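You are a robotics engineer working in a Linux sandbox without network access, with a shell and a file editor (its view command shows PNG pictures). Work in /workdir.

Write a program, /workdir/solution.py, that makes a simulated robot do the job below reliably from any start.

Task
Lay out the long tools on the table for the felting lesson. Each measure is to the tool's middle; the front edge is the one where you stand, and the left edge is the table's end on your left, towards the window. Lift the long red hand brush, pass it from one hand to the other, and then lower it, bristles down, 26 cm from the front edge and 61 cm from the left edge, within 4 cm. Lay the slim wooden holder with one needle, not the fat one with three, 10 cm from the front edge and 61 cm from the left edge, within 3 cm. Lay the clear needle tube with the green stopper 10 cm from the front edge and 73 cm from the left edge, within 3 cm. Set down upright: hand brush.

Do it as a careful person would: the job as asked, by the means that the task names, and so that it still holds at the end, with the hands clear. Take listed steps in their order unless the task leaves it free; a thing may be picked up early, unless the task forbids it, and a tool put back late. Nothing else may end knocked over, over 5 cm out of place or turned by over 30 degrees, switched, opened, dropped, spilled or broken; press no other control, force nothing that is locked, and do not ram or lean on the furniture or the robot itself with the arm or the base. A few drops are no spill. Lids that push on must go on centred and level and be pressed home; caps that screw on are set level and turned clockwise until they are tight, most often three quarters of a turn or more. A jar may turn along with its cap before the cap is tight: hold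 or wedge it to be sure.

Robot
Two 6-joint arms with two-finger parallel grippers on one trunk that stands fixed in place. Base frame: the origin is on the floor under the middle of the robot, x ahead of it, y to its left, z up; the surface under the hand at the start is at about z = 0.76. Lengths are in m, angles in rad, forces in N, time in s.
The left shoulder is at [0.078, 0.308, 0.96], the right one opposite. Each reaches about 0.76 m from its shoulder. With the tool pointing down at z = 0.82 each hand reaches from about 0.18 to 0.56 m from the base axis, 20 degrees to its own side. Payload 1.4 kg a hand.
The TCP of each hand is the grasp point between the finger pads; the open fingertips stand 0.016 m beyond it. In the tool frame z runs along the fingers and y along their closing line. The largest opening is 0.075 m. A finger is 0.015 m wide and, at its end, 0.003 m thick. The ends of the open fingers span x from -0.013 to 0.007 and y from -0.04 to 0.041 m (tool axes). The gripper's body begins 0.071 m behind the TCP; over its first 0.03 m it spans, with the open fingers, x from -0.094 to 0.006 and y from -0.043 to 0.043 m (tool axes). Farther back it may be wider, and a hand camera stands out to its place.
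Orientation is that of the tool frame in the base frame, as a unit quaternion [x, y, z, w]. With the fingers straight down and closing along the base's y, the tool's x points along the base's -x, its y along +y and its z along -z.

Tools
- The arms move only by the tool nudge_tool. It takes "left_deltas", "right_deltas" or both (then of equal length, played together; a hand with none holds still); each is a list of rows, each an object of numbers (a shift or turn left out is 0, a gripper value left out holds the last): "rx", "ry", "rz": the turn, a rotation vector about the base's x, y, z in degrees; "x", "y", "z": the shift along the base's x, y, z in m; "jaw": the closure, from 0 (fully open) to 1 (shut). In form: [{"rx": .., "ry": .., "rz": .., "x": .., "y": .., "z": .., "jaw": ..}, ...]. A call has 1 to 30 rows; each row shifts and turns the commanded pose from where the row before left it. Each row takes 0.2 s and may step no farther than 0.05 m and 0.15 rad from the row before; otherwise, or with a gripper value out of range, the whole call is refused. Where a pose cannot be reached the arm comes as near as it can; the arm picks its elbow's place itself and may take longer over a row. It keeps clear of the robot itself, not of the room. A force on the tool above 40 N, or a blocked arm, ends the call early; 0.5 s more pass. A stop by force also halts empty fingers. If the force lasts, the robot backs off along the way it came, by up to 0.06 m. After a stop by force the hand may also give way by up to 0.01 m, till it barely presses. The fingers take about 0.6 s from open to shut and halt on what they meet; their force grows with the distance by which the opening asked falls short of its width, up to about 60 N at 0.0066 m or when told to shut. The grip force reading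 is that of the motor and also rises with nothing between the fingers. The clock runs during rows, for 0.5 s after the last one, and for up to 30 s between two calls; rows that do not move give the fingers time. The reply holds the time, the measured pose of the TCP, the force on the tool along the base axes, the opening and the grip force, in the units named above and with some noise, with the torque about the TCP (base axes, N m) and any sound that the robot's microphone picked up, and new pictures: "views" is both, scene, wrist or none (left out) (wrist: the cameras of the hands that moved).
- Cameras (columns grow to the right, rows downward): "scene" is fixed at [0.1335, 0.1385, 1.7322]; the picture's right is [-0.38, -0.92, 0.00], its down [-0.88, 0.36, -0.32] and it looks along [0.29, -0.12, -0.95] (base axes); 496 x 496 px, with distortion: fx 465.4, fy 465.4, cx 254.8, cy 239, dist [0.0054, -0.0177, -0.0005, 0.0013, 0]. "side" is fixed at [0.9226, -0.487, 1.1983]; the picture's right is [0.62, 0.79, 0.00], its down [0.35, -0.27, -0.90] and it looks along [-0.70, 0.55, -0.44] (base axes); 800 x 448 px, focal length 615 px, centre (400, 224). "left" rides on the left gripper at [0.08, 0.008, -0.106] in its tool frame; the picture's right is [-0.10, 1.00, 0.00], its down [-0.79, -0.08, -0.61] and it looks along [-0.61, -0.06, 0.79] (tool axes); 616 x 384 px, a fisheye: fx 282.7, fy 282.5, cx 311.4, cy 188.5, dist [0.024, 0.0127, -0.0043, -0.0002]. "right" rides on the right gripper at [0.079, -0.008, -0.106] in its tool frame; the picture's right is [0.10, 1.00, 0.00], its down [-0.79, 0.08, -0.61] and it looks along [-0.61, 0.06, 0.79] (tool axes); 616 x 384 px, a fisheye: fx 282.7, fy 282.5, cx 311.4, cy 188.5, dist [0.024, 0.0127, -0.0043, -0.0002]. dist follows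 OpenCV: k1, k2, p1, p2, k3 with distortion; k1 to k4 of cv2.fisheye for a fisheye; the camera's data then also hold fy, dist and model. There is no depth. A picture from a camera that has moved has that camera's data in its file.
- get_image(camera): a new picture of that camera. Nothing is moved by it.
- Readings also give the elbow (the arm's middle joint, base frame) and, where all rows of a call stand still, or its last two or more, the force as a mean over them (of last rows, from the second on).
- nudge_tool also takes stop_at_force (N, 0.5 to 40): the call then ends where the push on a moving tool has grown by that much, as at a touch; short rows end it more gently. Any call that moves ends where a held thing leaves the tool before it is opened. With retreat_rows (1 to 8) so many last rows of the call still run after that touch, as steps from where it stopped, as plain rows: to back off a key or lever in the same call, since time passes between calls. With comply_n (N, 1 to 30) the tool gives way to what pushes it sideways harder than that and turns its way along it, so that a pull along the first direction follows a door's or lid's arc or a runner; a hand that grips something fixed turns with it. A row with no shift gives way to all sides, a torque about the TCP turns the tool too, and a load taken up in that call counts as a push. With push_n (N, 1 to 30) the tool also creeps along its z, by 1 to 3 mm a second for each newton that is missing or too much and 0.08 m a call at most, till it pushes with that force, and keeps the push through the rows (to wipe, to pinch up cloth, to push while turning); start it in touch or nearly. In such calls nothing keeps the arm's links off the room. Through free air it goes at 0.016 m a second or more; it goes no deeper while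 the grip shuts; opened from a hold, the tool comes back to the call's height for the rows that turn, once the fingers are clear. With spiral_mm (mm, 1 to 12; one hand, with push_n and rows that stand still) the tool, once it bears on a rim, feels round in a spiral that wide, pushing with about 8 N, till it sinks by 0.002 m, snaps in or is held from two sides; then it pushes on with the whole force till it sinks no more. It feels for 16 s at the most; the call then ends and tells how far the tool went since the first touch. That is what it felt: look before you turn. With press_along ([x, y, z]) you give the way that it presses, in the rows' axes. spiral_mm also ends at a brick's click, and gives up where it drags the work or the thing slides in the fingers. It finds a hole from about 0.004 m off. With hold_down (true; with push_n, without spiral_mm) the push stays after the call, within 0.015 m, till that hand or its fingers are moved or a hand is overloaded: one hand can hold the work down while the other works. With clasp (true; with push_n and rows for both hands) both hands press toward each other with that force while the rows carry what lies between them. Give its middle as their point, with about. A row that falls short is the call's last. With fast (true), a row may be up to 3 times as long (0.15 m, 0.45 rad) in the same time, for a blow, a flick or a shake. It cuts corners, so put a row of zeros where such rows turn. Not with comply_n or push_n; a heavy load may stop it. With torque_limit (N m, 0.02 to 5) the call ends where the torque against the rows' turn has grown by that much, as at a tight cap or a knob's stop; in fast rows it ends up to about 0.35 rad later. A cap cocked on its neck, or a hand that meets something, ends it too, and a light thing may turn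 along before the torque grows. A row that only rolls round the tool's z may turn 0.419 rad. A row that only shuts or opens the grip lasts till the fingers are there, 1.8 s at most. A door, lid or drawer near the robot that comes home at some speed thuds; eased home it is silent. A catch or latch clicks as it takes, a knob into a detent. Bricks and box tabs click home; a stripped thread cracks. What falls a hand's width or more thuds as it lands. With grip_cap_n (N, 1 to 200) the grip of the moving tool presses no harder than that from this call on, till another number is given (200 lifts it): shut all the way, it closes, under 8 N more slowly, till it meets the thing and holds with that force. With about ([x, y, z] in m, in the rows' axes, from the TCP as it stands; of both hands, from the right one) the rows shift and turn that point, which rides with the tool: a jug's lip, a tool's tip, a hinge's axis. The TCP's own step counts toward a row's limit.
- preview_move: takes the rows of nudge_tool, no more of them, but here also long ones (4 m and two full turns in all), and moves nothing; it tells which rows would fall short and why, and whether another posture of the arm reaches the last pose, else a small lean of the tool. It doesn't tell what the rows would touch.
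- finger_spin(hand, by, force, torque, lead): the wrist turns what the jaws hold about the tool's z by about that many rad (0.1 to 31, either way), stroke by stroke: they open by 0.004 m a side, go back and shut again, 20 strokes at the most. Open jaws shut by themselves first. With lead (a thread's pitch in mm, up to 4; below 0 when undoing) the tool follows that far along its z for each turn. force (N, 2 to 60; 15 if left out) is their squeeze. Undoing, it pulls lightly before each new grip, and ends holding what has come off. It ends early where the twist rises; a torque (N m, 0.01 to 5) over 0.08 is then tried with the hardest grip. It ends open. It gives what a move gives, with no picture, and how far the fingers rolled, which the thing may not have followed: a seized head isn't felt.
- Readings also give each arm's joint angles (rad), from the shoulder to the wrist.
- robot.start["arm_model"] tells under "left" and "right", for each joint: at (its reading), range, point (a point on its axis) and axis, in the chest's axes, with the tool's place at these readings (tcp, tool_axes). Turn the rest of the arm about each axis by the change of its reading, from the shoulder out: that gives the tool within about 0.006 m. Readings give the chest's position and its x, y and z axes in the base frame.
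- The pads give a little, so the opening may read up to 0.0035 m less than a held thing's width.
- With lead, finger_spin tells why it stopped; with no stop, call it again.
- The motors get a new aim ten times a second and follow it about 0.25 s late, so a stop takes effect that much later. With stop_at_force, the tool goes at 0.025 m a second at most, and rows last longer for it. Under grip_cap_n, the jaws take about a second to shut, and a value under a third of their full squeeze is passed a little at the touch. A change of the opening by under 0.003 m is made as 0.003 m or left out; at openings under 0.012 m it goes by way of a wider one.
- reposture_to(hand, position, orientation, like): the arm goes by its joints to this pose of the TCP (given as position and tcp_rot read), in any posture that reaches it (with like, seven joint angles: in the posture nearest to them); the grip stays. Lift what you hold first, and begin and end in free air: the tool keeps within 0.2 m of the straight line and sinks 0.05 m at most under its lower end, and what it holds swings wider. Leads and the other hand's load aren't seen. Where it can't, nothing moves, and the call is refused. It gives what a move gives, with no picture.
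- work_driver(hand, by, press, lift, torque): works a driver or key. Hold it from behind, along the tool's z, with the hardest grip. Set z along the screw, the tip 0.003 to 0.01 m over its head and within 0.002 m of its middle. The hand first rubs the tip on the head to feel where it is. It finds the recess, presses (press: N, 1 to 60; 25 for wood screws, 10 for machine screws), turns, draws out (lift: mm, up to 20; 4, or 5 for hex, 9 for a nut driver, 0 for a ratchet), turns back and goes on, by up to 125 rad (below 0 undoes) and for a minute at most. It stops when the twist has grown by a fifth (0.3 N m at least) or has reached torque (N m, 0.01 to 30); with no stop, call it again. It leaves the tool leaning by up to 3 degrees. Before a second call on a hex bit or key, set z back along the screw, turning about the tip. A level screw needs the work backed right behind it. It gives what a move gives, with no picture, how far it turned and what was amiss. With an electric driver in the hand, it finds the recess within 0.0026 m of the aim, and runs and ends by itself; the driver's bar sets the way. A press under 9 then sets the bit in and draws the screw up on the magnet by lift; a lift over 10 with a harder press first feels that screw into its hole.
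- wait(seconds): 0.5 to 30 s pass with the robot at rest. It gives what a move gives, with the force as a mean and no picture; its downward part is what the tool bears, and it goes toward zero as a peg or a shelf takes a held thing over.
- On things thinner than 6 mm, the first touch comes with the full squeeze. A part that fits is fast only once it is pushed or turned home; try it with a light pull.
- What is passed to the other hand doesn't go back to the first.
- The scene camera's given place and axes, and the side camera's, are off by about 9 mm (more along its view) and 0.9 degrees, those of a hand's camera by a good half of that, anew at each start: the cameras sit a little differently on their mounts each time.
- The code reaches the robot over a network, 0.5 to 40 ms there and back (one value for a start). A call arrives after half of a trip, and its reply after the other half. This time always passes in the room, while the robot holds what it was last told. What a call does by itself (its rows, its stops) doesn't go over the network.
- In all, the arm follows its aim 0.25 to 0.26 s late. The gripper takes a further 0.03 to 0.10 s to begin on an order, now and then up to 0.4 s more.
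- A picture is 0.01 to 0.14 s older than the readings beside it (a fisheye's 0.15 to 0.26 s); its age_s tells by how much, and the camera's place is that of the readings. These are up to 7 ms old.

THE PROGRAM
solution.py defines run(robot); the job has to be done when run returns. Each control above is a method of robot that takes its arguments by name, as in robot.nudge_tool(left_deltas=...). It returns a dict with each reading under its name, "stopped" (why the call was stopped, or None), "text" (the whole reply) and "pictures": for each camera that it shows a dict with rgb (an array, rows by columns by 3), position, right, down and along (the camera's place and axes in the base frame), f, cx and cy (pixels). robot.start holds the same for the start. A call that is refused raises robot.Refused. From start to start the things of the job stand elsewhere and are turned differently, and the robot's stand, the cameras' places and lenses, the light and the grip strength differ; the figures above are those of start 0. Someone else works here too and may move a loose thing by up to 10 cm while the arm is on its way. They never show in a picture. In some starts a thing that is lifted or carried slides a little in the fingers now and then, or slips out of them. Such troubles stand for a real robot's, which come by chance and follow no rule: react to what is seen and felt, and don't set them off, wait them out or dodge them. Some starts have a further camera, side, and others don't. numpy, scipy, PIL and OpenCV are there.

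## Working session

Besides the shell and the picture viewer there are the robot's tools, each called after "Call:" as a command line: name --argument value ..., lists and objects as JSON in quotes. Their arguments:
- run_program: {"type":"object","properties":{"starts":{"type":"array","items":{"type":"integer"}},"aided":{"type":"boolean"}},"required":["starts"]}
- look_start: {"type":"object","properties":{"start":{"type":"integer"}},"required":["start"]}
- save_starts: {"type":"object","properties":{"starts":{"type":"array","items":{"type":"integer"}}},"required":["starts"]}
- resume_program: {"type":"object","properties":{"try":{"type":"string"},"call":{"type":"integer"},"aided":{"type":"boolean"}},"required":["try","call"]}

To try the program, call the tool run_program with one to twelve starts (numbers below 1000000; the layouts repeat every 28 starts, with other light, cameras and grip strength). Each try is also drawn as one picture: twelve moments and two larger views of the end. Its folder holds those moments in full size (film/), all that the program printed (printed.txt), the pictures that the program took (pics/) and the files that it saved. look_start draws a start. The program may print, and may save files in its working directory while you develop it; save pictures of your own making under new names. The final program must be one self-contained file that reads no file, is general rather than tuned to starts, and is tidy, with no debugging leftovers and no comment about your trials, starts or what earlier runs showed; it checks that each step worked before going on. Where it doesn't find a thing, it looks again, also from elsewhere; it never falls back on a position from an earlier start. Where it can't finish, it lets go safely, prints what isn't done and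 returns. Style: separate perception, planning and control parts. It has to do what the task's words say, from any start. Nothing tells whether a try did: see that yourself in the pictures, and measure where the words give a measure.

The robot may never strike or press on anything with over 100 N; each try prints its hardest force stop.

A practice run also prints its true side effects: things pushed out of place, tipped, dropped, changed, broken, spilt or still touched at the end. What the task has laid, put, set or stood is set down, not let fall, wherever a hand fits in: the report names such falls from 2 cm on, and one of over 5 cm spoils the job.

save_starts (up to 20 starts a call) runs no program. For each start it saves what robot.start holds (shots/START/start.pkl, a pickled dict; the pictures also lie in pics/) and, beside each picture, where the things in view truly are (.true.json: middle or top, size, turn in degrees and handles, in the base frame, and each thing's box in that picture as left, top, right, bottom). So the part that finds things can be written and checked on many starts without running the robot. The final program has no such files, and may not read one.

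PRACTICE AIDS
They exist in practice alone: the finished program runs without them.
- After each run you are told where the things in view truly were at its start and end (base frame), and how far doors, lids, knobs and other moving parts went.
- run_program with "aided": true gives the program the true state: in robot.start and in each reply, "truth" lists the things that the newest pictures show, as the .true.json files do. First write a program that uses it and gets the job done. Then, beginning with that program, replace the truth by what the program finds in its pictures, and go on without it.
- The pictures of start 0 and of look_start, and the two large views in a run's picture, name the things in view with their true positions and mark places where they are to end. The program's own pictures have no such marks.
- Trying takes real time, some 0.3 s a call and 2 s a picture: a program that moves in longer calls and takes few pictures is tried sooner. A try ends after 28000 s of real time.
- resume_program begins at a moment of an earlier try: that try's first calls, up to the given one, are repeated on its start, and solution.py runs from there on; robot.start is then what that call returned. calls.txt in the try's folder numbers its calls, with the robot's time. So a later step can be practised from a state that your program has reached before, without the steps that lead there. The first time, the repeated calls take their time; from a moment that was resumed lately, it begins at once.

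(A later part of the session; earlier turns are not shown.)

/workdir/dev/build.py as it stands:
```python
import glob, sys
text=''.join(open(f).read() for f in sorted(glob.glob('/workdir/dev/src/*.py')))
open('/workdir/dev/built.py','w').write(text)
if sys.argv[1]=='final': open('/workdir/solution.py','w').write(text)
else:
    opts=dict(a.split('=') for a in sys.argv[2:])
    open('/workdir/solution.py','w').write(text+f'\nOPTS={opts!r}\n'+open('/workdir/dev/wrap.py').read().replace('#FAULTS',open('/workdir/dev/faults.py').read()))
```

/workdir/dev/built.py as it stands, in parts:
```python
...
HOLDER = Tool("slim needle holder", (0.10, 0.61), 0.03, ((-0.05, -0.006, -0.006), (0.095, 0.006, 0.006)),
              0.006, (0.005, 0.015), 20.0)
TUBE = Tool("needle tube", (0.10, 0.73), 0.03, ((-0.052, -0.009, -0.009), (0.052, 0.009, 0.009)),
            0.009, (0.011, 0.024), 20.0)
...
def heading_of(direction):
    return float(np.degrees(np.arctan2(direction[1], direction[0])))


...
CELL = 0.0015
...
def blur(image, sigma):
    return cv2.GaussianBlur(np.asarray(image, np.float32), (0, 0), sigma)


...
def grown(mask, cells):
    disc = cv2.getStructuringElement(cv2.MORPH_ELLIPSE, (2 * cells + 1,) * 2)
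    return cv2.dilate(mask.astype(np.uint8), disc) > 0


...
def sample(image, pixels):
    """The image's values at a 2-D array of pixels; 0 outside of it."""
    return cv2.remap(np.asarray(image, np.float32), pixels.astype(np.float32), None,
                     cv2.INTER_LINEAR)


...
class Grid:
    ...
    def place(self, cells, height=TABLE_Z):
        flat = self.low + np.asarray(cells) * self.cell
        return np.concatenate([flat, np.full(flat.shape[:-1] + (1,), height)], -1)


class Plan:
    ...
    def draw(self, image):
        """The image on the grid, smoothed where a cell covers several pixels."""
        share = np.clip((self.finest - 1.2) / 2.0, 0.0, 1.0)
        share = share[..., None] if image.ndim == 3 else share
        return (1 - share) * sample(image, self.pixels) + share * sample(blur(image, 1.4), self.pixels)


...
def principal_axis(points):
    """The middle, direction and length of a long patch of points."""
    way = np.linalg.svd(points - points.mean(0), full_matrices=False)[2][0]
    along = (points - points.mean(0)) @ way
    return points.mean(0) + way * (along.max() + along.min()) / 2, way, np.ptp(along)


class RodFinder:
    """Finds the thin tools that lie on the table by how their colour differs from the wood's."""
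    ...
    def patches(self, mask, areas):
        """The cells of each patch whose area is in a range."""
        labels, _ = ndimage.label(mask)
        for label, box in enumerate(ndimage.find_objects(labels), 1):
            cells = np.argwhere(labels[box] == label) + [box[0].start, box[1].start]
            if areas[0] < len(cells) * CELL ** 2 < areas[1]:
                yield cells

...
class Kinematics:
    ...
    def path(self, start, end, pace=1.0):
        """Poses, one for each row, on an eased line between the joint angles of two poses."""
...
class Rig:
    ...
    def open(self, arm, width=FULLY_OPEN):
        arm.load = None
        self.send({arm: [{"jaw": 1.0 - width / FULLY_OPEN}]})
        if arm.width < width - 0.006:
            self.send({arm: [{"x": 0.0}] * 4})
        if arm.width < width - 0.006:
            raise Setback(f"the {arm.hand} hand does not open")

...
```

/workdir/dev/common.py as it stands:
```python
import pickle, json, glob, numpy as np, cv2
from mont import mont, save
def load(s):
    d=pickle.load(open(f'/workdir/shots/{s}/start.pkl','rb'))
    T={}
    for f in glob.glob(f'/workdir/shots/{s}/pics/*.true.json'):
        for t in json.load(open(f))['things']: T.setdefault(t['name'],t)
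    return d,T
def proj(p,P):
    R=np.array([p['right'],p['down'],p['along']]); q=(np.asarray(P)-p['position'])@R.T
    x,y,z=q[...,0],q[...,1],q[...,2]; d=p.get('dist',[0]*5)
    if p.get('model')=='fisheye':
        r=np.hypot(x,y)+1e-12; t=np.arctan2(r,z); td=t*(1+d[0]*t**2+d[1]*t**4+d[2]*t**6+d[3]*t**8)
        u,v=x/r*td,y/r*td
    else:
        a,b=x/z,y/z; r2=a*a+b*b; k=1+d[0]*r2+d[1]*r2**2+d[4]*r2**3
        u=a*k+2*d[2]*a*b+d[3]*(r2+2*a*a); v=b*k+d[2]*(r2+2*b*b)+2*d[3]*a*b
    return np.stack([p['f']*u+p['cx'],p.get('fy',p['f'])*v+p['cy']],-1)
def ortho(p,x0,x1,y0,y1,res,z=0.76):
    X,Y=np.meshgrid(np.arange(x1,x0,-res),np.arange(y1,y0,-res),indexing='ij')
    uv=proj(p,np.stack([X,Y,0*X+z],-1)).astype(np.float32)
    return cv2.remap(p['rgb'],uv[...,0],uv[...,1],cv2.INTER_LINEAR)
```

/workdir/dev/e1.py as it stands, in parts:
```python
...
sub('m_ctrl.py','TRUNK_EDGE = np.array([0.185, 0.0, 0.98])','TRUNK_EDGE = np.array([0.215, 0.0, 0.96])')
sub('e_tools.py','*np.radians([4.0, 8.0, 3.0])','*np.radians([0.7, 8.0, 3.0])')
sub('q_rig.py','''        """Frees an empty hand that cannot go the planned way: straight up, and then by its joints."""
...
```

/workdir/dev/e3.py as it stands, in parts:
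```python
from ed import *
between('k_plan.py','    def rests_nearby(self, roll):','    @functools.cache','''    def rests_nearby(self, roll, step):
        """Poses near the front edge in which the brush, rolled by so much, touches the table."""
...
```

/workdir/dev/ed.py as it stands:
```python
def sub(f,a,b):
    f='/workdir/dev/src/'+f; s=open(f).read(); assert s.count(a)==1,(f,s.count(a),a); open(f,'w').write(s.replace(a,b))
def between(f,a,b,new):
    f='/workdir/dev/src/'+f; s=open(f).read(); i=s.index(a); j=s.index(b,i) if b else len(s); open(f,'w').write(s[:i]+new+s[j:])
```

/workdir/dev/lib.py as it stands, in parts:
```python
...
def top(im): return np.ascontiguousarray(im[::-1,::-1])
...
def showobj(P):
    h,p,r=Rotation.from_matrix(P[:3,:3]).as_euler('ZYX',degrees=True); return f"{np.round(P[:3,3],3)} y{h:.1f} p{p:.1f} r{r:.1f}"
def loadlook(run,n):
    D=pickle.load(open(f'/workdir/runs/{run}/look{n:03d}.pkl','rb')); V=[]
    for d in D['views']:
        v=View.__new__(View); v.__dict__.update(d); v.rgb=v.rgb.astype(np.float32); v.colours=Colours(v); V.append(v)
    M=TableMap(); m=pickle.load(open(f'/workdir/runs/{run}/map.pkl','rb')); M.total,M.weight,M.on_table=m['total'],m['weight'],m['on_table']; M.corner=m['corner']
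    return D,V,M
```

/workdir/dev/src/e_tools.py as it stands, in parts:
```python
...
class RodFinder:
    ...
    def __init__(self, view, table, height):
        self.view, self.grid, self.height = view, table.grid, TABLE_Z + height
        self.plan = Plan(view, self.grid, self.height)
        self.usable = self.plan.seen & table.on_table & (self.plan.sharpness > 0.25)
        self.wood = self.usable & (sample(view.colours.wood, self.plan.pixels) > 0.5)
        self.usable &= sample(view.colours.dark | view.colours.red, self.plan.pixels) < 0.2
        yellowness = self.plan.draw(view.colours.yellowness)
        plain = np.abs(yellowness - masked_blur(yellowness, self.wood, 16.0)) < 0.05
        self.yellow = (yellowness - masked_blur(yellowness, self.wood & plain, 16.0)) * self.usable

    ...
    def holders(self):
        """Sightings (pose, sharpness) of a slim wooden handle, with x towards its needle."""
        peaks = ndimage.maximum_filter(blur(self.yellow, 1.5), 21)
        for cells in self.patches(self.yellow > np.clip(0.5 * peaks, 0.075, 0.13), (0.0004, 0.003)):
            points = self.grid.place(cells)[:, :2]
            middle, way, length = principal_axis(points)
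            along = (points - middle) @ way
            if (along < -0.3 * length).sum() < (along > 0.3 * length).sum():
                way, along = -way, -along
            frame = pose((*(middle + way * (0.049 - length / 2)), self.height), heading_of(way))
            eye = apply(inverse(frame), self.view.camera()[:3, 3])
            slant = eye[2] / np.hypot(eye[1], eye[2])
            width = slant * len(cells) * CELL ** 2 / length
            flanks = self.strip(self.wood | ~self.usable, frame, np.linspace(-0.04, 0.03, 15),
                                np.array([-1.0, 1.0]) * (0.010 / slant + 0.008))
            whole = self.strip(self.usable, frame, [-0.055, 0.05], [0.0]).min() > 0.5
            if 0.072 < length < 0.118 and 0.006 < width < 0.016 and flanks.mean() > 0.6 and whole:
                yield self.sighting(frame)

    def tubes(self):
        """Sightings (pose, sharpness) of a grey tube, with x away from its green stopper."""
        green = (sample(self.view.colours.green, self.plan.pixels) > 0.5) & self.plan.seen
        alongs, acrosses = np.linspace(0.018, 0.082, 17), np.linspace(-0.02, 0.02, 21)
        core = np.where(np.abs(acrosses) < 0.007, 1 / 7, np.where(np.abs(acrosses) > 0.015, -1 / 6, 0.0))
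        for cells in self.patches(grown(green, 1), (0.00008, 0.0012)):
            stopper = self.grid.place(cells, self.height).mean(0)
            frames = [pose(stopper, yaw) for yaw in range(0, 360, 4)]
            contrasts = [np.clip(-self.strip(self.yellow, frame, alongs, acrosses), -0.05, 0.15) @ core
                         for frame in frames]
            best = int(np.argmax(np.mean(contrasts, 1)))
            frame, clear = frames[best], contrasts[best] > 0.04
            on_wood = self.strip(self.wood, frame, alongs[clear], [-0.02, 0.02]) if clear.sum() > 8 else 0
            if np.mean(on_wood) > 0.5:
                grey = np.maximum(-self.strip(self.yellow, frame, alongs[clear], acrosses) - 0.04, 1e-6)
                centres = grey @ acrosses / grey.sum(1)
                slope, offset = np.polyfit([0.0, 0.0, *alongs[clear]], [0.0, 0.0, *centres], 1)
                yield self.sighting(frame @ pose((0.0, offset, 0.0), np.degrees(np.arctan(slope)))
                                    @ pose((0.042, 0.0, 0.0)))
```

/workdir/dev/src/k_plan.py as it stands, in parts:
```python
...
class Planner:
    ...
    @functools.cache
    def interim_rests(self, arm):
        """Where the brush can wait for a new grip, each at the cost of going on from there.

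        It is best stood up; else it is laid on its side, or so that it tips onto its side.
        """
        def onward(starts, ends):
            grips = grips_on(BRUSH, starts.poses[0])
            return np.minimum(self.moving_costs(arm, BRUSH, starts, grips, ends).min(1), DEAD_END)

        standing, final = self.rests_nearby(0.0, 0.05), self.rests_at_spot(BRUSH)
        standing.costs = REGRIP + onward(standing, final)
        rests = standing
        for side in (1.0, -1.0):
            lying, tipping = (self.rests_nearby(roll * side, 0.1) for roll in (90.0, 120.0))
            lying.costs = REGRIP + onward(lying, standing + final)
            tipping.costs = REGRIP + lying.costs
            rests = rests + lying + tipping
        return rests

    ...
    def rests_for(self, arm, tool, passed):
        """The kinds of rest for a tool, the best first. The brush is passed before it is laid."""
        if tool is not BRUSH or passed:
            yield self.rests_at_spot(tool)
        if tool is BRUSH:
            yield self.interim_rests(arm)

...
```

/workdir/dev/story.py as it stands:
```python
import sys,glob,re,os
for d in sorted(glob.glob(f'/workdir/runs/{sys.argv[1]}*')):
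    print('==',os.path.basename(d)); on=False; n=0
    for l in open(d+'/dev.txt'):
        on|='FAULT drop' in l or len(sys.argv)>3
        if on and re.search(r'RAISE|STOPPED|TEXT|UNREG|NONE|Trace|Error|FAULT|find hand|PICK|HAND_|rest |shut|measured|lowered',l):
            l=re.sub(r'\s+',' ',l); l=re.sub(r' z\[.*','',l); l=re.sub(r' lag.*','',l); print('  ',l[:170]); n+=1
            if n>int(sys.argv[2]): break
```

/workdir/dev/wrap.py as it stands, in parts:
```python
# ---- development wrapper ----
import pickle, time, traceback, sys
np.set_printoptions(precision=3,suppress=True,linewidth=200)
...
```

Call:
run_program --starts '[1,3,4,11,12,13,14,15]' --aided true

```text
start 1: the program ran to its end; ended at 237 s after 130 calls; force stops 0; side effects: none; picture: runs/023_start1/film.png
truly, at the start (base frame, m): hand brush middle [0.452, 0.022, 0.799], turned 91.0 degrees; craft table top [0.78, -0.15, 0.76], turned -90.0 degrees; slim wooden needle holder middle [0.38, -0.26, 0.766], turned 0.0 degrees; spare needle tube middle [0.476, -0.251, 0.769], turned -90.0 degrees; needle peg middle [0.379, -0.304, 0.766], turned 0.0 degrees; needle tube stopper middle [0.43, -0.251, 0.769], turned -90.0 degrees; spare felting needle middle [0.478, -0.249, 0.764], turned -90.0 degrees; spare felting needle middle [0.478, -0.251, 0.765], turned -89.0 degrees; kitchen scale tare button middle [0.614, 0.435, 0.779], slid to -0.0 (shut 0.0, open 0.002); lilac wool tuft middle [0.617, 0.35, 0.771]; tool drawer middle [0.499, 0.27, 0.664], slid to 0.0 (shut 0.0, open 0.3); punch cap middle [0.639, -0.277, 0.775], turned -85.0 degrees
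truly, at the end (base frame, m): hand brush middle [0.552, -0.002, 0.799], turned 80.0 degrees; craft table top [0.78, -0.15, 0.76], turned -90.0 degrees; slim wooden needle holder middle [0.38, -0.001, 0.766], turned 90.0 degrees; spare needle tube middle [0.393, -0.121, 0.769], turned -90.0 degrees; needle tube stopper middle [0.346, -0.121, 0.769], turned -90.0 degrees; spare felting needle middle [0.395, -0.121, 0.765], turned -91.0 degrees; spare felting needle middle [0.395, -0.118, 0.765], turned -90.0 degrees; kitchen scale tare button middle [0.614, 0.435, 0.779], slid to -0.0 (shut 0.0, open 0.002); lilac wool tuft middle [0.617, 0.35, 0.771]; notions drawer middle [0.499, -0.57, 0.664], slid to 0.0 (shut 0.0, open 0.3); punch cap middle [0.639, -0.277, 0.775], turned -85.0 degrees; tool drawer middle [0.499, 0.27, 0.664], slid to 0.0 (shut 0.0, open 0.3)
truly, parts that move: kitchen scale tare button slides from 0 (shut) to 2 (open) mm: -0 at the start, -0 to -0 on the way, -0 at the end; tool drawer slides from 0 (shut) to 300 (open) mm: 0 at the start, 0 to 0 on the way, 0 at the end; notions drawer slides from 0 (shut) to 300 (open) mm: 0 at the start, 0 to 0 on the way, 0 at the end; clear needle guard slides from 0 (shut) to 22 (open) mm: -0 at the start, -0 to -0 on the way, -0 at the end; guard lock collar turns from 0 (shut) to 60 (open) degrees: -0 at the start, -0 to -0 on the way, -0 at the end
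Trying again: the slim needle holder has moved.
Done: all three tools were seen in their places.
calls 130 sim 234.9 real 460

start 3: the program ran to its end; ended at 225 s after 126 calls; force stops 0; side effects: none; picture: runs/023_start3/film.png
truly, at the start (base frame, m): hand brush middle [0.372, 0.111, 0.799], turned 69.0 degrees; craft table top [0.73, -0.05, 0.76], turned -90.0 degrees; slim wooden needle holder middle [0.33, -0.16, 0.766], turned 0.0 degrees; spare needle tube middle [0.426, -0.151, 0.769], turned -90.0 degrees; needle tube stopper middle [0.38, -0.151, 0.769], turned -90.0 degrees; needle peg middle [0.329, -0.204, 0.766], turned 0.0 degrees; short felting needle middle [0.33, -0.225, 0.766], turned 0.0 degrees; spare felting needle middle [0.428, -0.149, 0.764], turned -90.0 degrees; spare felting needle middle [0.428, -0.151, 0.765], turned -89.0 degrees; punch cap middle [0.589, -0.177, 0.775], turned -85.0 degrees; wooden holder handle middle [0.613, -0.149, 0.773], turned -90.0 degrees; clear needle guard middle [0.618, 0.005, 0.786], slid to -0.0 (shut 0.0, open 0.022); guard lock collar middle [0.626, -0.005, 0.786], turned to -0.0 degrees (shut 0.0, open 60.0); wooden three-needle holder middle [0.645, -0.149, 0.773], turned -90.0 degrees; seven-needle felting punch middle [0.644, -0.031, 0.786], turned 36.0 degrees; white foam block middle [0.627, -0.303, 0.77]
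truly, at the end (base frame, m): hand brush middle [0.504, 0.102, 0.799], turned 90.0 degrees; craft table top [0.73, -0.05, 0.76], turned -90.0 degrees; slim wooden needle holder middle [0.334, 0.099, 0.766], turned 90.0 degrees; spare needle tube middle [0.346, -0.021, 0.769], turned -90.0 degrees; kitchen scale tare button middle [0.564, 0.535, 0.779], slid to -0.0 (shut 0.0, open 0.002); lilac wool tuft middle [0.567, 0.45, 0.771]; white foam block middle [0.627, -0.303, 0.77]; yellow wool tuft middle [0.621, 0.38, 0.769]; needle tube stopper middle [0.299, -0.021, 0.769], turned -90.0 degrees; punch cap middle [0.589, -0.177, 0.775], turned -85.0 degrees; needle peg middle [0.377, 0.099, 0.766], turned 90.0 degrees; spare felting needle middle [0.348, -0.023, 0.764], turned 90.0 degrees; short felting needle middle [0.398, 0.1, 0.766], turned 90.0 degrees; spare felting needle middle [0.348, -0.018, 0.765], turned -90.0 degrees
truly, parts that move: clear needle guard slides from 0 (shut) to 22 (open) mm: -0 at the start, -0 to -0 on the way, -0 at the end; guard lock collar turns from 0 (shut) to 60 (open) degrees: -0 at the start, -0 to -0 on the way, -0 at the end; kitchen scale tare button slides from 0 (shut) to 2 (open) mm: -0 at the start, -0 to -0 on the way, -0 at the end; tool drawer slides from 0 (shut) to 300 (open) mm: 0 at the start, 0 to 0 on the way, 0 at the end
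Trying again: the hand brush has moved.
Done: all three tools were seen in their places.
calls 126 sim 223.9 real 482

start 4: the program ran to its end; ended at 259 s after 151 calls; force stops 0; side effects: none; picture: runs/023_start4/film.png
truly, at the start (base frame, m): hand brush middle [0.46, 0.14, 0.799], turned 71.0 degrees; craft table top [0.83, -0.1, 0.76], turned -90.0 degrees; slim wooden needle holder middle [0.43, -0.21, 0.766], turned 0.0 degrees; spare needle tube middle [0.526, -0.201, 0.769], turned -90.0 degrees; needle tube stopper middle [0.48, -0.201, 0.769], turned -90.0 degrees; punch cap middle [0.689, -0.227, 0.775], turned -85.0 degrees
truly, at the end (base frame, m): hand brush middle [0.598, 0.054, 0.799], turned 110.0 degrees; craft table top [0.83, -0.1, 0.76], turned -90.0 degrees; slim wooden needle holder middle [0.428, 0.051, 0.766], turned 91.0 degrees; spare needle tube middle [0.441, -0.068, 0.769], turned -89.0 degrees; needle tube stopper middle [0.395, -0.069, 0.769], turned -89.0 degrees; spare felting needle middle [0.443, -0.066, 0.764], turned -88.0 degrees
truly, parts that move: kitchen scale tare button slides from 0 (shut) to 2 (open) mm: -0 at the start, -0 to -0 on the way, -0 at the end; clear needle guard slides from 0 (shut) to 22 (open) mm: -0 at the start, -0 to -0 on the way, -0 at the end; guard lock collar turns from 0 (shut) to 60 (open) degrees: -0 at the start, -0 to -0 on the way, -0 at the end; tool drawer slides from 0 (shut) to 300 (open) mm: 0 at the start, 0 to 0 on the way, 0 at the end
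Done: all three tools were seen in their places.
calls 151 sim 257.8 real 510

start 11: the program ran to its end; ended at 563 s after 383 calls; force stops 0; side effects: brush tipped; picture: runs/023_start11/film.png
truly, at the start (base frame, m): hand brush middle [0.525, 0.206, 0.799], turned -54.0 degrees; craft table top [0.83, -0.15, 0.76], turned -90.0 degrees; slim wooden needle holder middle [0.43, -0.26, 0.766], turned 0.0 degrees; spare needle tube middle [0.526, -0.251, 0.769], turned -90.0 degrees; needle peg middle [0.429, -0.304, 0.766], turned 0.0 degrees; short felting needle middle [0.43, -0.325, 0.766], turned 0.0 degrees; needle tube stopper middle [0.48, -0.251, 0.769], turned -90.0 degrees; spare felting needle middle [0.528, -0.249, 0.764], turned -90.0 degrees; spare felting needle middle [0.528, -0.251, 0.765], turned -89.0 degrees; punch cap middle [0.689, -0.277, 0.775], turned -85.0 degrees; wooden holder handle middle [0.713, -0.249, 0.773], turned -90.0 degrees; kitchen scale tare button middle [0.664, 0.435, 0.779], slid to -0.0 (shut 0.0, open 0.002)
truly, at the end (base frame, m): hand brush middle [0.483, 0.163, 0.778], turned 0.0 degrees; craft table top [0.83, -0.15, 0.76], turned -90.0 degrees; slim wooden needle holder middle [0.43, -0.26, 0.766], turned 0.0 degrees; spare needle tube middle [0.526, -0.251, 0.769], turned -90.0 degrees; short felting needle middle [0.43, -0.325, 0.766], turned 0.0 degrees; needle peg middle [0.429, -0.304, 0.766], turned 0.0 degrees; needle tube stopper middle [0.48, -0.251, 0.769], turned -90.0 degrees; spare felting needle middle [0.528, -0.251, 0.765], turned -89.0 degrees; spare felting needle middle [0.528, -0.249, 0.764], turned -90.0 degrees
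truly, parts that move: kitchen scale tare button slides from 0 (shut) to 2 (open) mm: -0 at the start, -0 to -0 on the way, -0 at the end; clear needle guard slides from 0 (shut) to 22 (open) mm: -0 at the start, -0 to -0 on the way, -0 at the end; guard lock collar turns from 0 (shut) to 60 (open) degrees: -0 at the start, -0 to -0 on the way, -0 at the end; tool drawer slides from 0 (shut) to 300 (open) mm: 0 at the start, 0 to 0 on the way, 0 at the end
Trying again: the fingers do not get down beside the hand brush.
solution.py:1699: UserWarning: Gimbal lock detected. Setting third angle to zero since it is not possible to uniquely determine all angles.
  if after: after(r,self,*a,**k)
Stopping: the hand brush could not be laid. Not done: hand brush, slim needle holder, needle tube.
calls 383 sim 563.2 real 1160

start 12: the program ran to its end; ended at 277 s after 160 calls; force stops 0; side effects: none; picture: runs/023_start12/film.png
truly, at the start (base frame, m): hand brush middle [0.451, 0.208, 0.799], turned 100.0 degrees; craft table top [0.83, -0.1, 0.76], turned -90.0 degrees; slim wooden needle holder middle [0.43, -0.21, 0.766], turned 0.0 degrees; spare needle tube middle [0.526, -0.201, 0.769], turned -90.0 degrees; needle peg middle [0.429, -0.254, 0.766], turned 0.0 degrees; needle tube stopper middle [0.48, -0.201, 0.769], turned -90.0 degrees; short felting needle middle [0.43, -0.275, 0.766], turned 0.0 degrees; spare felting needle middle [0.528, -0.199, 0.764], turned -90.0 degrees; spare felting needle middle [0.528, -0.201, 0.765], turned -89.0 degrees; punch cap middle [0.689, -0.227, 0.775], turned -85.0 degrees
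truly, at the end (base frame, m): hand brush middle [0.599, 0.052, 0.799], turned 60.0 degrees; craft table top [0.83, -0.1, 0.76], turned -90.0 degrees; slim wooden needle holder middle [0.431, 0.049, 0.766], turned 91.0 degrees; spare needle tube middle [0.443, -0.07, 0.769], turned -89.0 degrees; needle tube stopper middle [0.396, -0.071, 0.769], turned -89.0 degrees; spare felting needle middle [0.444, -0.069, 0.765], turned -88.0 degrees; spare felting needle middle [0.444, -0.067, 0.765], turned -89.0 degrees
truly, parts that move: kitchen scale tare button slides from 0 (shut) to 2 (open) mm: -0 at the start, -0 to -0 on the way, -0 at the end; clear needle guard slides from 0 (shut) to 22 (open) mm: -0 at the start, -0 to -0 on the way, -0 at the end; tool drawer slides from 0 (shut) to 300 (open) mm: 0 at the start, 0 to 0 on the way, 0 at the end; guard lock collar turns from 0 (shut) to 60 (open) degrees: -0 at the start, -0 to -0 on the way, -0 at the end
Trying again: the needle tube is not in the right hand.
Done: all three tools were seen in their places.
calls 160 sim 275.4 real 534

start 13: the program ran to its end; ended at 400 s after 202 calls; force stops 0; side effects: none; picture: runs/023_start13/film.png
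truly, at the start (base frame, m): hand brush middle [0.459, 0.141, 0.799], turned 64.0 degrees; craft table top [0.78, -0.1, 0.76], turned -90.0 degrees; slim wooden needle holder middle [0.38, -0.21, 0.766], turned 0.0 degrees; spare needle tube middle [0.476, -0.201, 0.769], turned -90.0 degrees; needle peg middle [0.379, -0.254, 0.766], turned 0.0 degrees; needle tube stopper middle [0.43, -0.201, 0.769], turned -90.0 degrees; short felting needle middle [0.38, -0.275, 0.766], turned 0.0 degrees; spare felting needle middle [0.478, -0.199, 0.764], turned -90.0 degrees; spare felting needle middle [0.478, -0.201, 0.765], turned -89.0 degrees; kitchen scale tare button middle [0.614, 0.485, 0.779], slid to -0.0 (shut 0.0, open 0.002); lilac wool tuft middle [0.617, 0.4, 0.771]; punch cap middle [0.639, -0.227, 0.775], turned -85.0 degrees; tool drawer middle [0.499, 0.32, 0.664], slid to 0.0 (shut 0.0, open 0.3); wooden holder handle middle [0.663, -0.199, 0.773], turned -90.0 degrees; clear needle guard middle [0.668, -0.045, 0.786], slid to -0.0 (shut 0.0, open 0.022); guard lock collar middle [0.676, -0.055, 0.786], turned to -0.0 degrees (shut 0.0, open 60.0)
truly, at the end (base frame, m): hand brush middle [0.551, 0.052, 0.799], turned 100.0 degrees; craft table top [0.78, -0.1, 0.76], turned -90.0 degrees; slim wooden needle holder middle [0.405, -0.144, 0.769], turned -169.0 degrees; spare needle tube middle [0.476, -0.201, 0.769], turned -90.0 degrees; needle tube stopper middle [0.43, -0.201, 0.769], turned -90.0 degrees; short felting needle middle [0.437, -0.2, 0.777], turned -169.0 degrees; needle peg middle [0.427, -0.181, 0.773], turned -169.0 degrees; spare felting needle middle [0.478, -0.201, 0.765], turned -89.0 degrees; spare felting needle middle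 [0.478, -0.199, 0.764], turned -90.0 degrees; kitchen scale tare button middle [0.614, 0.485, 0.779], slid to -0.0 (shut 0.0, open 0.002); lilac wool tuft middle [0.617, 0.4, 0.771]; notions drawer middle [0.499, -0.52, 0.664], slid to 0.0 (shut 0.0, open 0.3); tool drawer middle [0.499, 0.32, 0.664], slid to 0.0 (shut 0.0, open 0.3)
truly, parts that move: kitchen scale tare button slides from 0 (shut) to 2 (open) mm: -0 at the start, -0 to -0 on the way, -0 at the end; tool drawer slides from 0 (shut) to 300 (open) mm: 0 at the start, 0 to 0 on the way, 0 at the end; clear needle guard slides from 0 (shut) to 22 (open) mm: -0 at the start, -0 to -0 on the way, -0 at the end; guard lock collar turns from 0 (shut) to 60 (open) degrees: -0 at the start, -0 to -0 on the way, -0 at the end; notions drawer slides from 0 (shut) to 300 (open) mm: 0 at the start, 0 to 0 on the way, 0 at the end
Trying again: the slim needle holder is not in the right hand.
Trying again: the slim needle holder is not where it was seen.
Trying again: the slim needle holder is not where it was seen.
Trying again: the slim needle holder is not where it was seen.
Trying again: the slim needle holder is not where it was seen.
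Trying again: the slim needle holder is not where it was seen.
Trying again: the slim needle holder is not where it was seen.
Trying again: the slim needle holder is not where it was seen.
Trying again: the slim needle holder is not where it was seen.
Trying again: the slim needle holder is not where it was seen.
Trying again: the slim needle holder is not where it was seen.
Trying again: the slim needle holder is not where it was seen.
Stopping: the slim needle holder could not be laid. Not done: slim needle holder, needle tube.
calls 202 sim 400.4 real 773

start 14: the program ran to its end; ended at 280 s after 154 calls; force stops 0; side effects: none; picture: runs/023_start14/film.png
truly, at the start (base frame, m): hand brush middle [0.473, 0.381, 0.799], turned -68.0 degrees; craft table top [0.78, -0.05, 0.76], turned -90.0 degrees; slim wooden needle holder middle [0.38, -0.16, 0.766], turned 0.0 degrees; spare needle tube middle [0.476, -0.151, 0.769], turned -90.0 degrees; needle peg middle [0.379, -0.204, 0.766], turned 0.0 degrees; short felting needle middle [0.38, -0.225, 0.766], turned 0.0 degrees; needle tube stopper middle [0.43, -0.151, 0.769], turned -90.0 degrees; spare felting needle middle [0.478, -0.149, 0.764], turned -90.0 degrees; spare felting needle middle [0.478, -0.151, 0.765], turned -89.0 degrees; kitchen scale tare button middle [0.614, 0.535, 0.779], slid to -0.0 (shut 0.0, open 0.002); lilac wool tuft middle [0.617, 0.45, 0.771]; tool drawer middle [0.499, 0.37, 0.664], slid to 0.0 (shut 0.0, open 0.3); kitchen scale middle [0.7, 0.59, 0.769], turned -90.0 degrees; yellow wool tuft middle [0.671, 0.38, 0.769]
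truly, at the end (base frame, m): hand brush middle [0.552, 0.095, 0.799], turned -101.0 degrees; craft table top [0.78, -0.05, 0.76], turned -90.0 degrees; slim wooden needle holder middle [0.384, 0.097, 0.766], turned 90.0 degrees; spare needle tube middle [0.397, -0.024, 0.769], turned -90.0 degrees; lilac wool tuft middle [0.617, 0.45, 0.771]; kitchen scale tare button middle [0.614, 0.535, 0.779], slid to -0.0 (shut 0.0, open 0.002); tool drawer middle [0.499, 0.37, 0.664], slid to 0.0 (shut 0.0, open 0.3); notions drawer middle [0.499, -0.47, 0.664], slid to 0.0 (shut 0.0, open 0.3)
truly, parts that move: kitchen scale tare button slides from 0 (shut) to 2 (open) mm: -0 at the start, -0 to -0 on the way, -0 at the end; tool drawer slides from 0 (shut) to 300 (open) mm: 0 at the start, 0 to 0 on the way, 0 at the end; notions drawer slides from 0 (shut) to 300 (open) mm: 0 at the start, 0 to 0 on the way, 0 at the end; clear needle guard slides from 0 (shut) to 22 (open) mm: -0 at the start, -0 to -0 on the way, -0 at the end; guard lock collar turns from 0 (shut) to 60 (open) degrees: -0 at the start, -0 to -0 on the way, -0 at the end
Trying again: the needle tube is not in the right hand.
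Done: all three tools were seen in their places.
calls 154 sim 278.0 real 540

start 15: the program ran to its end; ended at 253 s after 136 calls; force stops 0; side effects: none; picture: runs/023_start15/film.png
truly, at the start (base frame, m): hand brush middle [0.313, 0.306, 0.799], turned -125.0 degrees; craft table top [0.73, -0.1, 0.76], turned -90.0 degrees; slim wooden needle holder middle [0.33, -0.21, 0.766], turned 0.0 degrees; spare needle tube middle [0.426, -0.201, 0.769], turned -90.0 degrees; needle tube stopper middle [0.38, -0.201, 0.769], turned -90.0 degrees; needle peg middle [0.329, -0.254, 0.766], turned 0.0 degrees; spare felting needle middle [0.428, -0.199, 0.764], turned -90.0 degrees; spare felting needle middle [0.428, -0.201, 0.765], turned -89.0 degrees; punch cap middle [0.589, -0.227, 0.775], turned -85.0 degrees; wooden holder handle middle [0.613, -0.199, 0.773], turned -90.0 degrees; clear needle guard middle [0.618, -0.045, 0.786], slid to -0.0 (shut 0.0, open 0.022); guard lock collar middle [0.626, -0.055, 0.786], turned to -0.0 degrees (shut 0.0, open 60.0); seven-needle felting punch middle [0.644, -0.081, 0.786], turned 36.0 degrees; wooden three-needle holder middle [0.645, -0.199, 0.773], turned -90.0 degrees; yellow wool tuft middle [0.621, 0.33, 0.769]; lilac wool tuft middle [0.567, 0.4, 0.771]
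truly, at the end (base frame, m): hand brush middle [0.504, 0.049, 0.799], turned 80.0 degrees; craft table top [0.73, -0.1, 0.76], turned -90.0 degrees; slim wooden needle holder middle [0.331, 0.046, 0.766], turned 91.0 degrees; spare needle tube middle [0.344, -0.073, 0.769], turned -89.0 degrees; kitchen scale tare button middle [0.564, 0.485, 0.779], slid to -0.0 (shut 0.0, open 0.002); lilac wool tuft middle [0.567, 0.4, 0.771]; needle tube stopper middle [0.297, -0.074, 0.769], turned -89.0 degrees; spare felting needle middle [0.345, -0.073, 0.765], turned -87.0 degrees; spare felting needle middle [0.345, -0.07, 0.764], turned -88.0 degrees; punch cap middle [0.589, -0.227, 0.775], turned -85.0 degrees; white foam block middle [0.627, -0.353, 0.77]; yellow wool tuft middle [0.621, 0.33, 0.769]
truly, parts that move: clear needle guard slides from 0 (shut) to 22 (open) mm: -0 at the start, -0 to -0 on the way, -0 at the end; guard lock collar turns from 0 (shut) to 60 (open) degrees: -0 at the start, -0 to -0 on the way, -0 at the end; kitchen scale tare button slides from 0 (shut) to 2 (open) mm: -0 at the start, -0 to -0 on the way, -0 at the end; tool drawer slides from 0 (shut) to 300 (open) mm: 0 at the start, 0 to 0 on the way, 0 at the end
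Trying again: the needle tube is not in the right hand.
Done: all three tools were seen in their places.
calls 136 sim 251.6 real 504
```

```bash
cd /workdir/dev; python story.py 023_start11 46; python story.py 023_start13 8; grep -h "find slim" ../runs/023_start13/dev.txt | sed -n 3,10p | cut -c1-200; grep -h FAULT ../runs/023_start4/dev.txt
```

```text
== 023_start11
   [ 14 44.5] FAULT drop: moved late hand brush 0.044 
   [ 24 56.3] lowered left [0.507 0.211 0.823] h-64 l36 b-0 [ 9.6 3.1 12.6] [ 0.1 -1.2 0.2]
   [ 24 56.3] RAISE Setback the fingers do not get down beside the hand brush 
   [ 31 66.0] find hand brush [0.603 0.263 0.827] y-51.4 p4.4 r-179.7 TRUE(31) [0.599 0.262 0.79 ] y-53.0 t177
   [ 31 66.0] PICK_UP left hand brush 
   [ 33 89.4] find hand brush [0.6 0.263 0.827] y-52.4 p3.5 r180.0 TRUE(33) [0.599 0.262 0.79 ] y-53.0 t177
   [ 35 93.2] find hand brush [0.6 0.262 0.827] y-52.3 p3.5 r180.0 TRUE(35) [0.599 0.262 0.79 ] y-53.0 t177
   [ 42 100.6] lowered left [0.603 0.259 0.807] h-52 l31 b-0 [-0.2 -0. -0. ] [0.1 0.1 0.1]
   [ 43 102.1] shut left 0.0218 50.9 [0.005 0. 0.02 ] h180 l-146 b0 
   [ 43 102.1] rest [0.478 0.193 0.805] y-0.1 p0.0 r120.0 hand [0.483 0.175 0.795] h-0 l34 b-60 
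   [ 47 112.8] measured [0.468 0.197 0.857] y-0.5 p0.6 r123.1 grip [0.005 0.002 0.023] h179 l-146 b0 mid [0.467 0.164 0.835] TRUE(47) [0.467 0.162 0.837] y0.0 t129
   [ 58 124.7] lowered left [0.483 0.172 0.792] h3 l32 b-60 [ 1.6 -1.7 1.6] [-0.4 -0.5 -0.5]
   [ 65 136.5] find hand brush [0.48 0.208 0.777] y0.1 p-0.2 r89.8 TRUE(65) [0.479 0.165 0.778] y0.0 t90
   [ 65 136.5] PICK_UP left hand brush 
   [ 67 148.5] find hand brush [0.476 0.207 0.779] y0.2 p0.3 r90.1 TRUE(67) [0.479 0.165 0.778] y0.0 t90
   [ 69 151.9] find hand brush [0.468 0.207 0.779] y0.3 p0.1 r90.0 TRUE(69) [0.479 0.165 0.778] y0.0 t90
   [ 75 158.6] lowered left [0.428 0.145 0.782] h0 l22 b0 [ 0.4 -0. -0.7] [-0. 0. -0.2]
   [ 76 160.3] shut left 0.0218 51.3 [-0.04 0.002 0.062] h-158 l-180 b-90 
   [ 76 160.3] rest [0.478 0.2 0.778] y-0.1 p0.0 r90.0 hand [0.438 0.138 0.78 ] h-0 l22 b0 
   [ 79 164.9] measured [0.481 0.2 0.827] y-2.9 p2.6 r90.5 grip [-0.049 0.003 0.06 ] h88 l-66 b-87 mid [0.479 0.161 0.827] TRUE(79) [0.481 0.158 0.827] y-3.0 t91
   [ 90 176.4] lowered left [0.429 0.14 0.778] h3 l22 b0 [1. 0. 2.3] [-0.1 -0.2 -0. ]
   [ 96 181.7] find hand brush [0.48 0.199 0.777] y-0.5 p0.1 r89.2 TRUE(96) [0.481 0.157 0.778] y0.0 t90
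   [ 96 181.7] PICK_UP left hand brush 
   [ 98 190.4] find hand brush [0.477 0.199 0.779] y-0.6 p0.3 r90.1 TRUE(98) [0.481 0.157 0.778] y0.0 t90
   [100 193.6] find hand brush [0.473 0.199 0.779] y-0.4 p0.0 r90.1 TRUE(100) [0.481 0.157 0.778] y0.0 t90
   [106 200.1] lowered left [0.433 0.137 0.782] h-0 l22 b0 [0.5 0.7 0.1] [ 0.4 0.1 -0.2]
   [107 201.7] shut left 0.0218 51.5 [-0.039 0.003 0.062] h-158 l-180 b-90 
   [107 201.7] rest [0.478 0.2 0.778] y-0.1 p0.0 r90.0 hand [0.438 0.138 0.781] h-0 l22 b0 
   [110 206.0] measured [0.477 0.197 0.826] y-3.5 p2.9 r90.6 grip [-0.044 0.004 0.06 ] h88 l-66 b-87 mid [0.474 0.158 0.826] TRUE(110) [0.476 0.156 0.826] y-3.0 t91
   [118 215.4] lowered left [0.434 0.14 0.779] h3 l22 b0 [ 1.8 -1.4 2.1] [-0.2 -0.1 0. ]
   [124 220.9] find hand brush [0.481 0.199 0.777] y-0.2 p-0.1 r89.1 TRUE(124) [0.483 0.158 0.778] y0.0 t90
   [124 220.9] PICK_UP left hand brush 
   [126 229.6] find hand brush [0.481 0.2 0.779] y-0.3 p0.4 r90.1 TRUE(126) [0.483 0.158 0.778] y0.0 t90
   [128 232.8] find hand brush [0.472 0.199 0.779] y-0.1 p0.0 r90.1 TRUE(128) [0.483 0.158 0.778] y0.0 t90
   [134 239.2] lowered left [0.432 0.137 0.782] h-0 l22 b0 [-0.1 -0.7 0.2] [-0. -0. -0.]
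   [135 240.7] shut left 0.0218 51.0 [-0.04 0.003 0.062] h-158 l-180 b-90 
   [135 240.7] rest [0.478 0.2 0.778] y-0.1 p0.0 r90.0 hand [0.438 0.138 0.781] h-0 l22 b0 
   [138 245.1] measured [0.479 0.197 0.828] y-3.2 p2.6 r90.4 grip [-0.048 0.003 0.06 ] h88 l-66 b-87 mid [0.477 0.158 0.827] TRUE(138) [0.479 0.155 0.827] y-3.0 t91
   [147 255.1] lowered left [0.429 0.14 0.778] h3 l22 b0 [2.1 0.4 2.2] [-0.1 0. 0.2]
   [153 260.5] find hand brush [0.48 0.201 0.777] y-0.1 p0.1 r88.9 TRUE(153) [0.482 0.159 0.778] y0.0 t90
   [153 260.5] PICK_UP left hand brush 
   [155 269.8] find hand brush [0.478 0.201 0.779] y-0.2 p0.2 r90.1 TRUE(155) [0.482 0.159 0.778] y0.0 t90
   [157 272.9] find hand brush [0.472 0.201 0.779] y-0.1 p0.1 r90.1 TRUE(157) [0.482 0.159 0.778] y0.0 t90
   [164 279.9] lowered left [0.432 0.139 0.782] h-0 l22 b0 [ 0.9 0.4 -0.6] [ 0.1 0.1 -0.1]
   [165 281.4] shut left 0.0218 51.0 [-0.039 0.002 0.062] h-158 l-180 b-90 
   [165 281.4] rest [0.478 0.2 0.778] y-0.1 p0.0 r90.0 hand [0.439 0.138 0.78 ] h-0 l22 b0 
   [168 285.8] measured [0.48 0.199 0.829] y-3.1 p2.1 r90.6 grip [-0.048 0.001 0.06 ] h89 l-67 b-87 mid [0.478 0.16 0.829] TRUE(168) [0.48 0.157 0.829] y-3.0 t91
== 023_start13
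   [ 70 137.3] FAULT drop holder row 15 
   [ 71 141.4] FAULT at [0.4148, -0.1213, 0.8244] 
   [ 74 145.9] RAISE Setback the slim needle holder is not in the right hand 
   [ 81 155.6] PICK_UP right slim needle holder 
   [ 85 167.8] find slim needle holder NONE TRUE(85) [ 0.403 -0.143 0.769] y-169.0 t84
   [ 85 167.8] RAISE Setback the slim needle holder is not where it was seen 
   [ 92 177.7] PICK_UP right slim needle holder 
   [ 96 189.9] find slim needle holder NONE TRUE(96) [ 0.403 -0.143 0.769] y-169.0 t84
   [ 96 189.9] RAISE Setback the slim needle holder is not where it was seen 
[ 64  128.1]   find slim needle holder [ 0.38  -0.216  0.766] y-90.3 p0.0 r0.0  TRUE(64) [ 0.378 -0.209  0.766] y0.0 t90 z[0.76, 0.771]
[ 81  155.6]   find slim needle holder [ 0.409 -0.15   0.766] y-60.6 p0.0 r0.0  TRUE(81) [ 0.403 -0.143  0.769] y-169.0 t84 z[0.758, 0.781]
[ 83  164.6]   find slim needle holder [ 0.408 -0.15   0.766] y-64.7 p0.0 r0.0  TRUE(83) [ 0.403 -0.143  0.769] y-169.0 t84 z[0.758, 0.781]
[ 85  167.8]   find slim needle holder NONE  TRUE(85) [ 0.403 -0.143  0.769] y-169.0 t84 z[0.758, 0.781]
[ 92  177.7]   find slim needle holder [ 0.409 -0.15   0.766] y-60.7 p0.0 r0.0  TRUE(92) [ 0.403 -0.143  0.769] y-169.0 t84 z[0.758, 0.781]
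[ 94  186.7]   find slim needle holder [ 0.408 -0.15   0.766] y-64.7 p0.0 r0.0  TRUE(94) [ 0.403 -0.143  0.769] y-169.0 t84 z[0.758, 0.781]
[ 96  189.9]   find slim needle holder NONE  TRUE(96) [ 0.403 -0.143  0.769] y-169.0 t84 z[0.758, 0.781]
[103  200.0]   find slim needle holder [ 0.409 -0.15   0.766] y-60.5 p0.0 r0.0  TRUE(103) [ 0.403 -0.143  0.769] y-169.0 t84 z[0.758, 0.781]
[  0    0.0] FAULT planned {'kind': 'late', 'share': 0.6057324527320422, 'done': False}
[ 92  177.0] FAULT drop: moved late needle tube 0.05
```

```bash
cd /workdir/dev; cat > t31.py <<'EOF'
from lib import *
ims=[]
for n in (83,85):
    D,V,M=loadlook('023_start13',n); v=V[0]; F=RodFinder(v,M,HOLDER.radius)
    r,c=((np.array([0.42,-0.17])-M.grid.low)/CELL).astype(int); w=np.s_[r-60:r+60,c-60:c+60]
    rgb=F.plan.draw(v.rgb)[w]; y=np.clip(128+F.yellow[w]*600,0,255)[...,None].repeat(3,2); u=(F.usable[w]*128+F.wood[w]*127)[...,None].repeat(3,2)
    ims.append(np.hstack([cv2.resize(top(a).astype(np.uint8),None,fx=3,fy=3,interpolation=0) for a in (rgb,y,u)]))
    peaks = ndimage.maximum_filter(blur(F.yellow, 1.5), 21)
    for cells in F.patches(F.yellow > np.clip(0.5 * peaks, 0.075, 0.13), (0.0002, 0.005)):
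        p=F.grid.place(cells)[:,:2]; m,way,L=principal_axis(p); print(n,m,heading_of(way),L,len(cells)*CELL**2/L)
cv2.imwrite('m1.png',np.vstack(ims)[...,::-1])
EOF
python t31.py; grep -B6 -A1 "has moved" ../runs/013_start*/dev.txt | cut -c1-220
```

```text
83 [ 0.291 -0.323] 90.13748682033746 0.1574995465522769 0.0018142909376894906
83 [ 0.412 -0.158] -64.6506628548786 0.11608273516222989 0.010796179106639218
83 [0.552 0.053] 7.74697065645643 0.061949680146871716 0.013547285442157038
83 [ 0.693 -0.2  ] -8.819775382067071 0.11142508456806427 0.022192040594678795
85 [ 0.292 -0.164] 89.96417385151712 0.1125009159336666 0.0029199762266263855
85 [ 0.412 -0.159] -64.93264311156425 0.11816432012763792 0.010910653897956564
85 [ 0.688 -0.2  ] -8.77114139273158 0.10320452816520828 0.022390005953042927
../runs/013_start9/dev.txt-[ 55  109.8] SEE_TO slim needle holder
../runs/013_start9/dev.txt-[ 55  109.8] PICK_UP right slim needle holder 
../runs/013_start9/dev.txt-[ 56  120.8]   moved left [0.27 0.46 1.  ] h-0 l2 b0 2mm 0.5deg w0.0747 
../runs/013_start9/dev.txt-[ 57  126.4]   moved right [ 0.378 -0.283  0.866] h87 l10 b0 5mm 0.7deg w0.0748 
../runs/013_start9/dev.txt-[ 58  127.3]   look right [ 0.384 -0.283  0.872] h86 l9 b-1 err [1.  2.1 0.9] [-0.4 -0.4  3. ] (np.int64(156), 156) 
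../runs/013_start9/dev.txt-[ 58  127.3]   find slim needle holder [ 0.379 -0.269  0.766] y-90.1 p0.0 r0.0  TRUE(58) [ 0.377 -0.261  0.766] y0.0 t90 z[0.76, 0.771]
../runs/013_start9/dev.txt:[ 58  127.3] RAISE Setback the slim needle holder has moved
../runs/013_start9/dev.txt-[ 58  127.3] LET_GO
```

View /workdir/dev/m1.png

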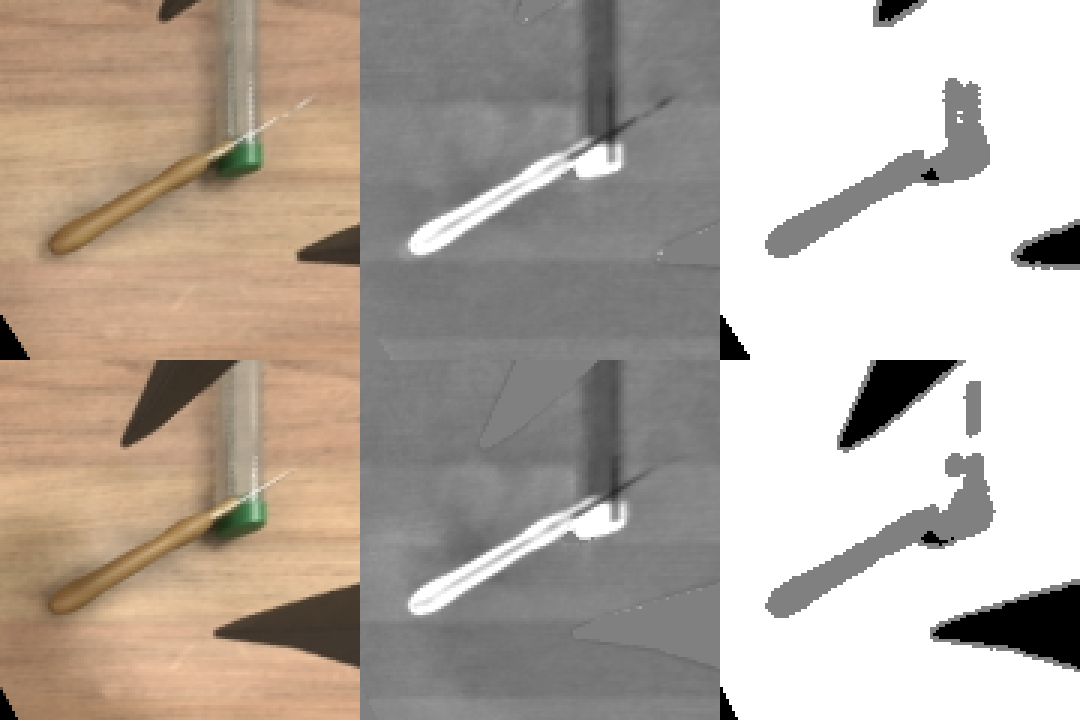

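```bash
cd /workdir/dev; cat > e4.py <<'EOF'
from ed import *
sub('e_tools.py','''        self.usable &= sample(view.colours.dark''','''        self.green = self.plan.seen & (sample(view.colours.green, self.plan.pixels) > 0.5)
        self.usable &= sample(view.colours.dark''')
sub('e_tools.py','''        green = (sample(self.view.colours.green, self.plan.pixels) > 0.5) & self.plan.seen
''','')
sub('e_tools.py','self.patches(grown(green, 1)','self.patches(grown(self.green, 1)')
sub('e_tools.py','''        peaks = ndimage.maximum_filter(blur(self.yellow, 1.5), 21)
        for cells in self.patches(self.yellow > np.clip''','''        yellow = self.yellow * ~grown(self.green, 2)
        peaks = ndimage.maximum_filter(blur(yellow, 1.5), 21)
        for cells in self.patches(yellow > np.clip''')
sub('k_plan.py','def interim_rests(self, arm):','def interim_rests(self, arm, passed):')
sub('k_plan.py','onward(lying, standing + final)','onward(lying, standing + final if passed else standing)')
sub('k_plan.py','yield self.interim_rests(arm)','yield self.interim_rests(arm, passed)')
EOF
python e4.py; cat > t31.py <<'EOF'
from lib import *
for n in (81,83,85,92,94,96):
    D,V,M=loadlook('023_start13',n)
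    print(n,[[showobj(p) for p,s in RodFinder(v,M,HOLDER.radius).holders()] for v in V],[[showobj(p) for p,s in RodFinder(v,M,TUBE.radius).tubes()] for v in V])
import re
names=['hand brush','slim wooden needle holder','spare needle tube']
for d in sorted(glob.glob('/workdir/runs/0*')):
    if not os.path.exists(d+'/log.pkl'): continue
    L=pickle.load(open(d+'/log.pkl','rb')); first={}; last={}
    for i,(name,kw,rep) in enumerate(L):
        for t in rep.get('truth') or []:
            n=t['name']
            if 'centre' not in t or 'needle' in n and n not in names or 'stopper' in n: continue
            c=np.array(t['centre'])
            if n in last and n not in first:
                dist=np.linalg.norm(c-last[n][1])
                if dist>0.008:
                    first[n]=1
                    shut=[j for j in range(last[n][0],i+1) if 'grip_cap_n' in L[j][1]]
                    if not shut: print(os.path.basename(d),n,last[n][0],i,last[n][1],c)
            last[n]=(i,c)
EOF
sed -i '1a import os' t31.py; python t31.py
```

```text
81 [[], ['[ 0.413 -0.148  0.766] y-54.2 p0.0 r0.0'], ['[ 0.409 -0.15   0.766] y-60.6 p0.0 r0.0']] [[], ['[ 0.472 -0.198  0.769] y1.6 p0.0 r0.0'], ['[ 0.469 -0.198  0.769] y1.1 p0.0 r0.0']]
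83 [['[ 0.409 -0.149  0.766] y-59.8 p0.0 r0.0']] [['[ 0.471 -0.2    0.769] y0.4 p0.0 r0.0']]
85 [['[ 0.409 -0.149  0.766] y-59.7 p0.0 r0.0']] [['[ 0.471 -0.201  0.769] y-0.7 p0.0 r0.0']]
92 [[], ['[ 0.413 -0.148  0.766] y-54.0 p0.0 r0.0'], ['[ 0.409 -0.15   0.766] y-60.6 p0.0 r0.0']] [[], ['[ 0.471 -0.197  0.769] y1.9 p0.0 r0.0'], ['[ 0.469 -0.198  0.769] y1.1 p0.0 r0.0']]
94 [['[ 0.409 -0.149  0.766] y-59.8 p0.0 r0.0']] [['[ 0.471 -0.2    0.769] y0.4 p0.0 r0.0']]
96 [['[ 0.409 -0.149  0.766] y-60.3 p0.0 r0.0']] [['[ 0.471 -0.201  0.769] y-0.6 p0.0 r0.0']]
019_start5 slim wooden needle holder 40 41 [ 0.38  -0.26   0.766] [ 0.344 -0.264  0.766]
019_start5 spare needle tube 40 41 [ 0.476 -0.251  0.769] [ 0.49  -0.298  0.769]
023_start11 hand brush 24 25 [0.532 0.209 0.799] [0.601 0.265 0.79 ]
```

```bash
cd /workdir/dev; grep -h "FAULT planned" ../runs/023_start1[245]/dev.txt; sed -i 's/^import pickle, time, traceback, sys/import pickle, time, traceback, sys, warnings\nwarnings.filterwarnings("ignore",message="Gimbal")/' wrap.py; python build.py dev fault=giver,taker only=0
```

```text
[  0    0.0] FAULT planned {'kind': 'tube', 'share': 0.9209819570675425, 'done': False}
[  0    0.0] FAULT planned {'kind': 'tube', 'share': 0.8928878759496295, 'done': False}
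[  0    0.0] FAULT planned {'kind': 'tube', 'share': 0.21800999977014754, 'done': False}
```

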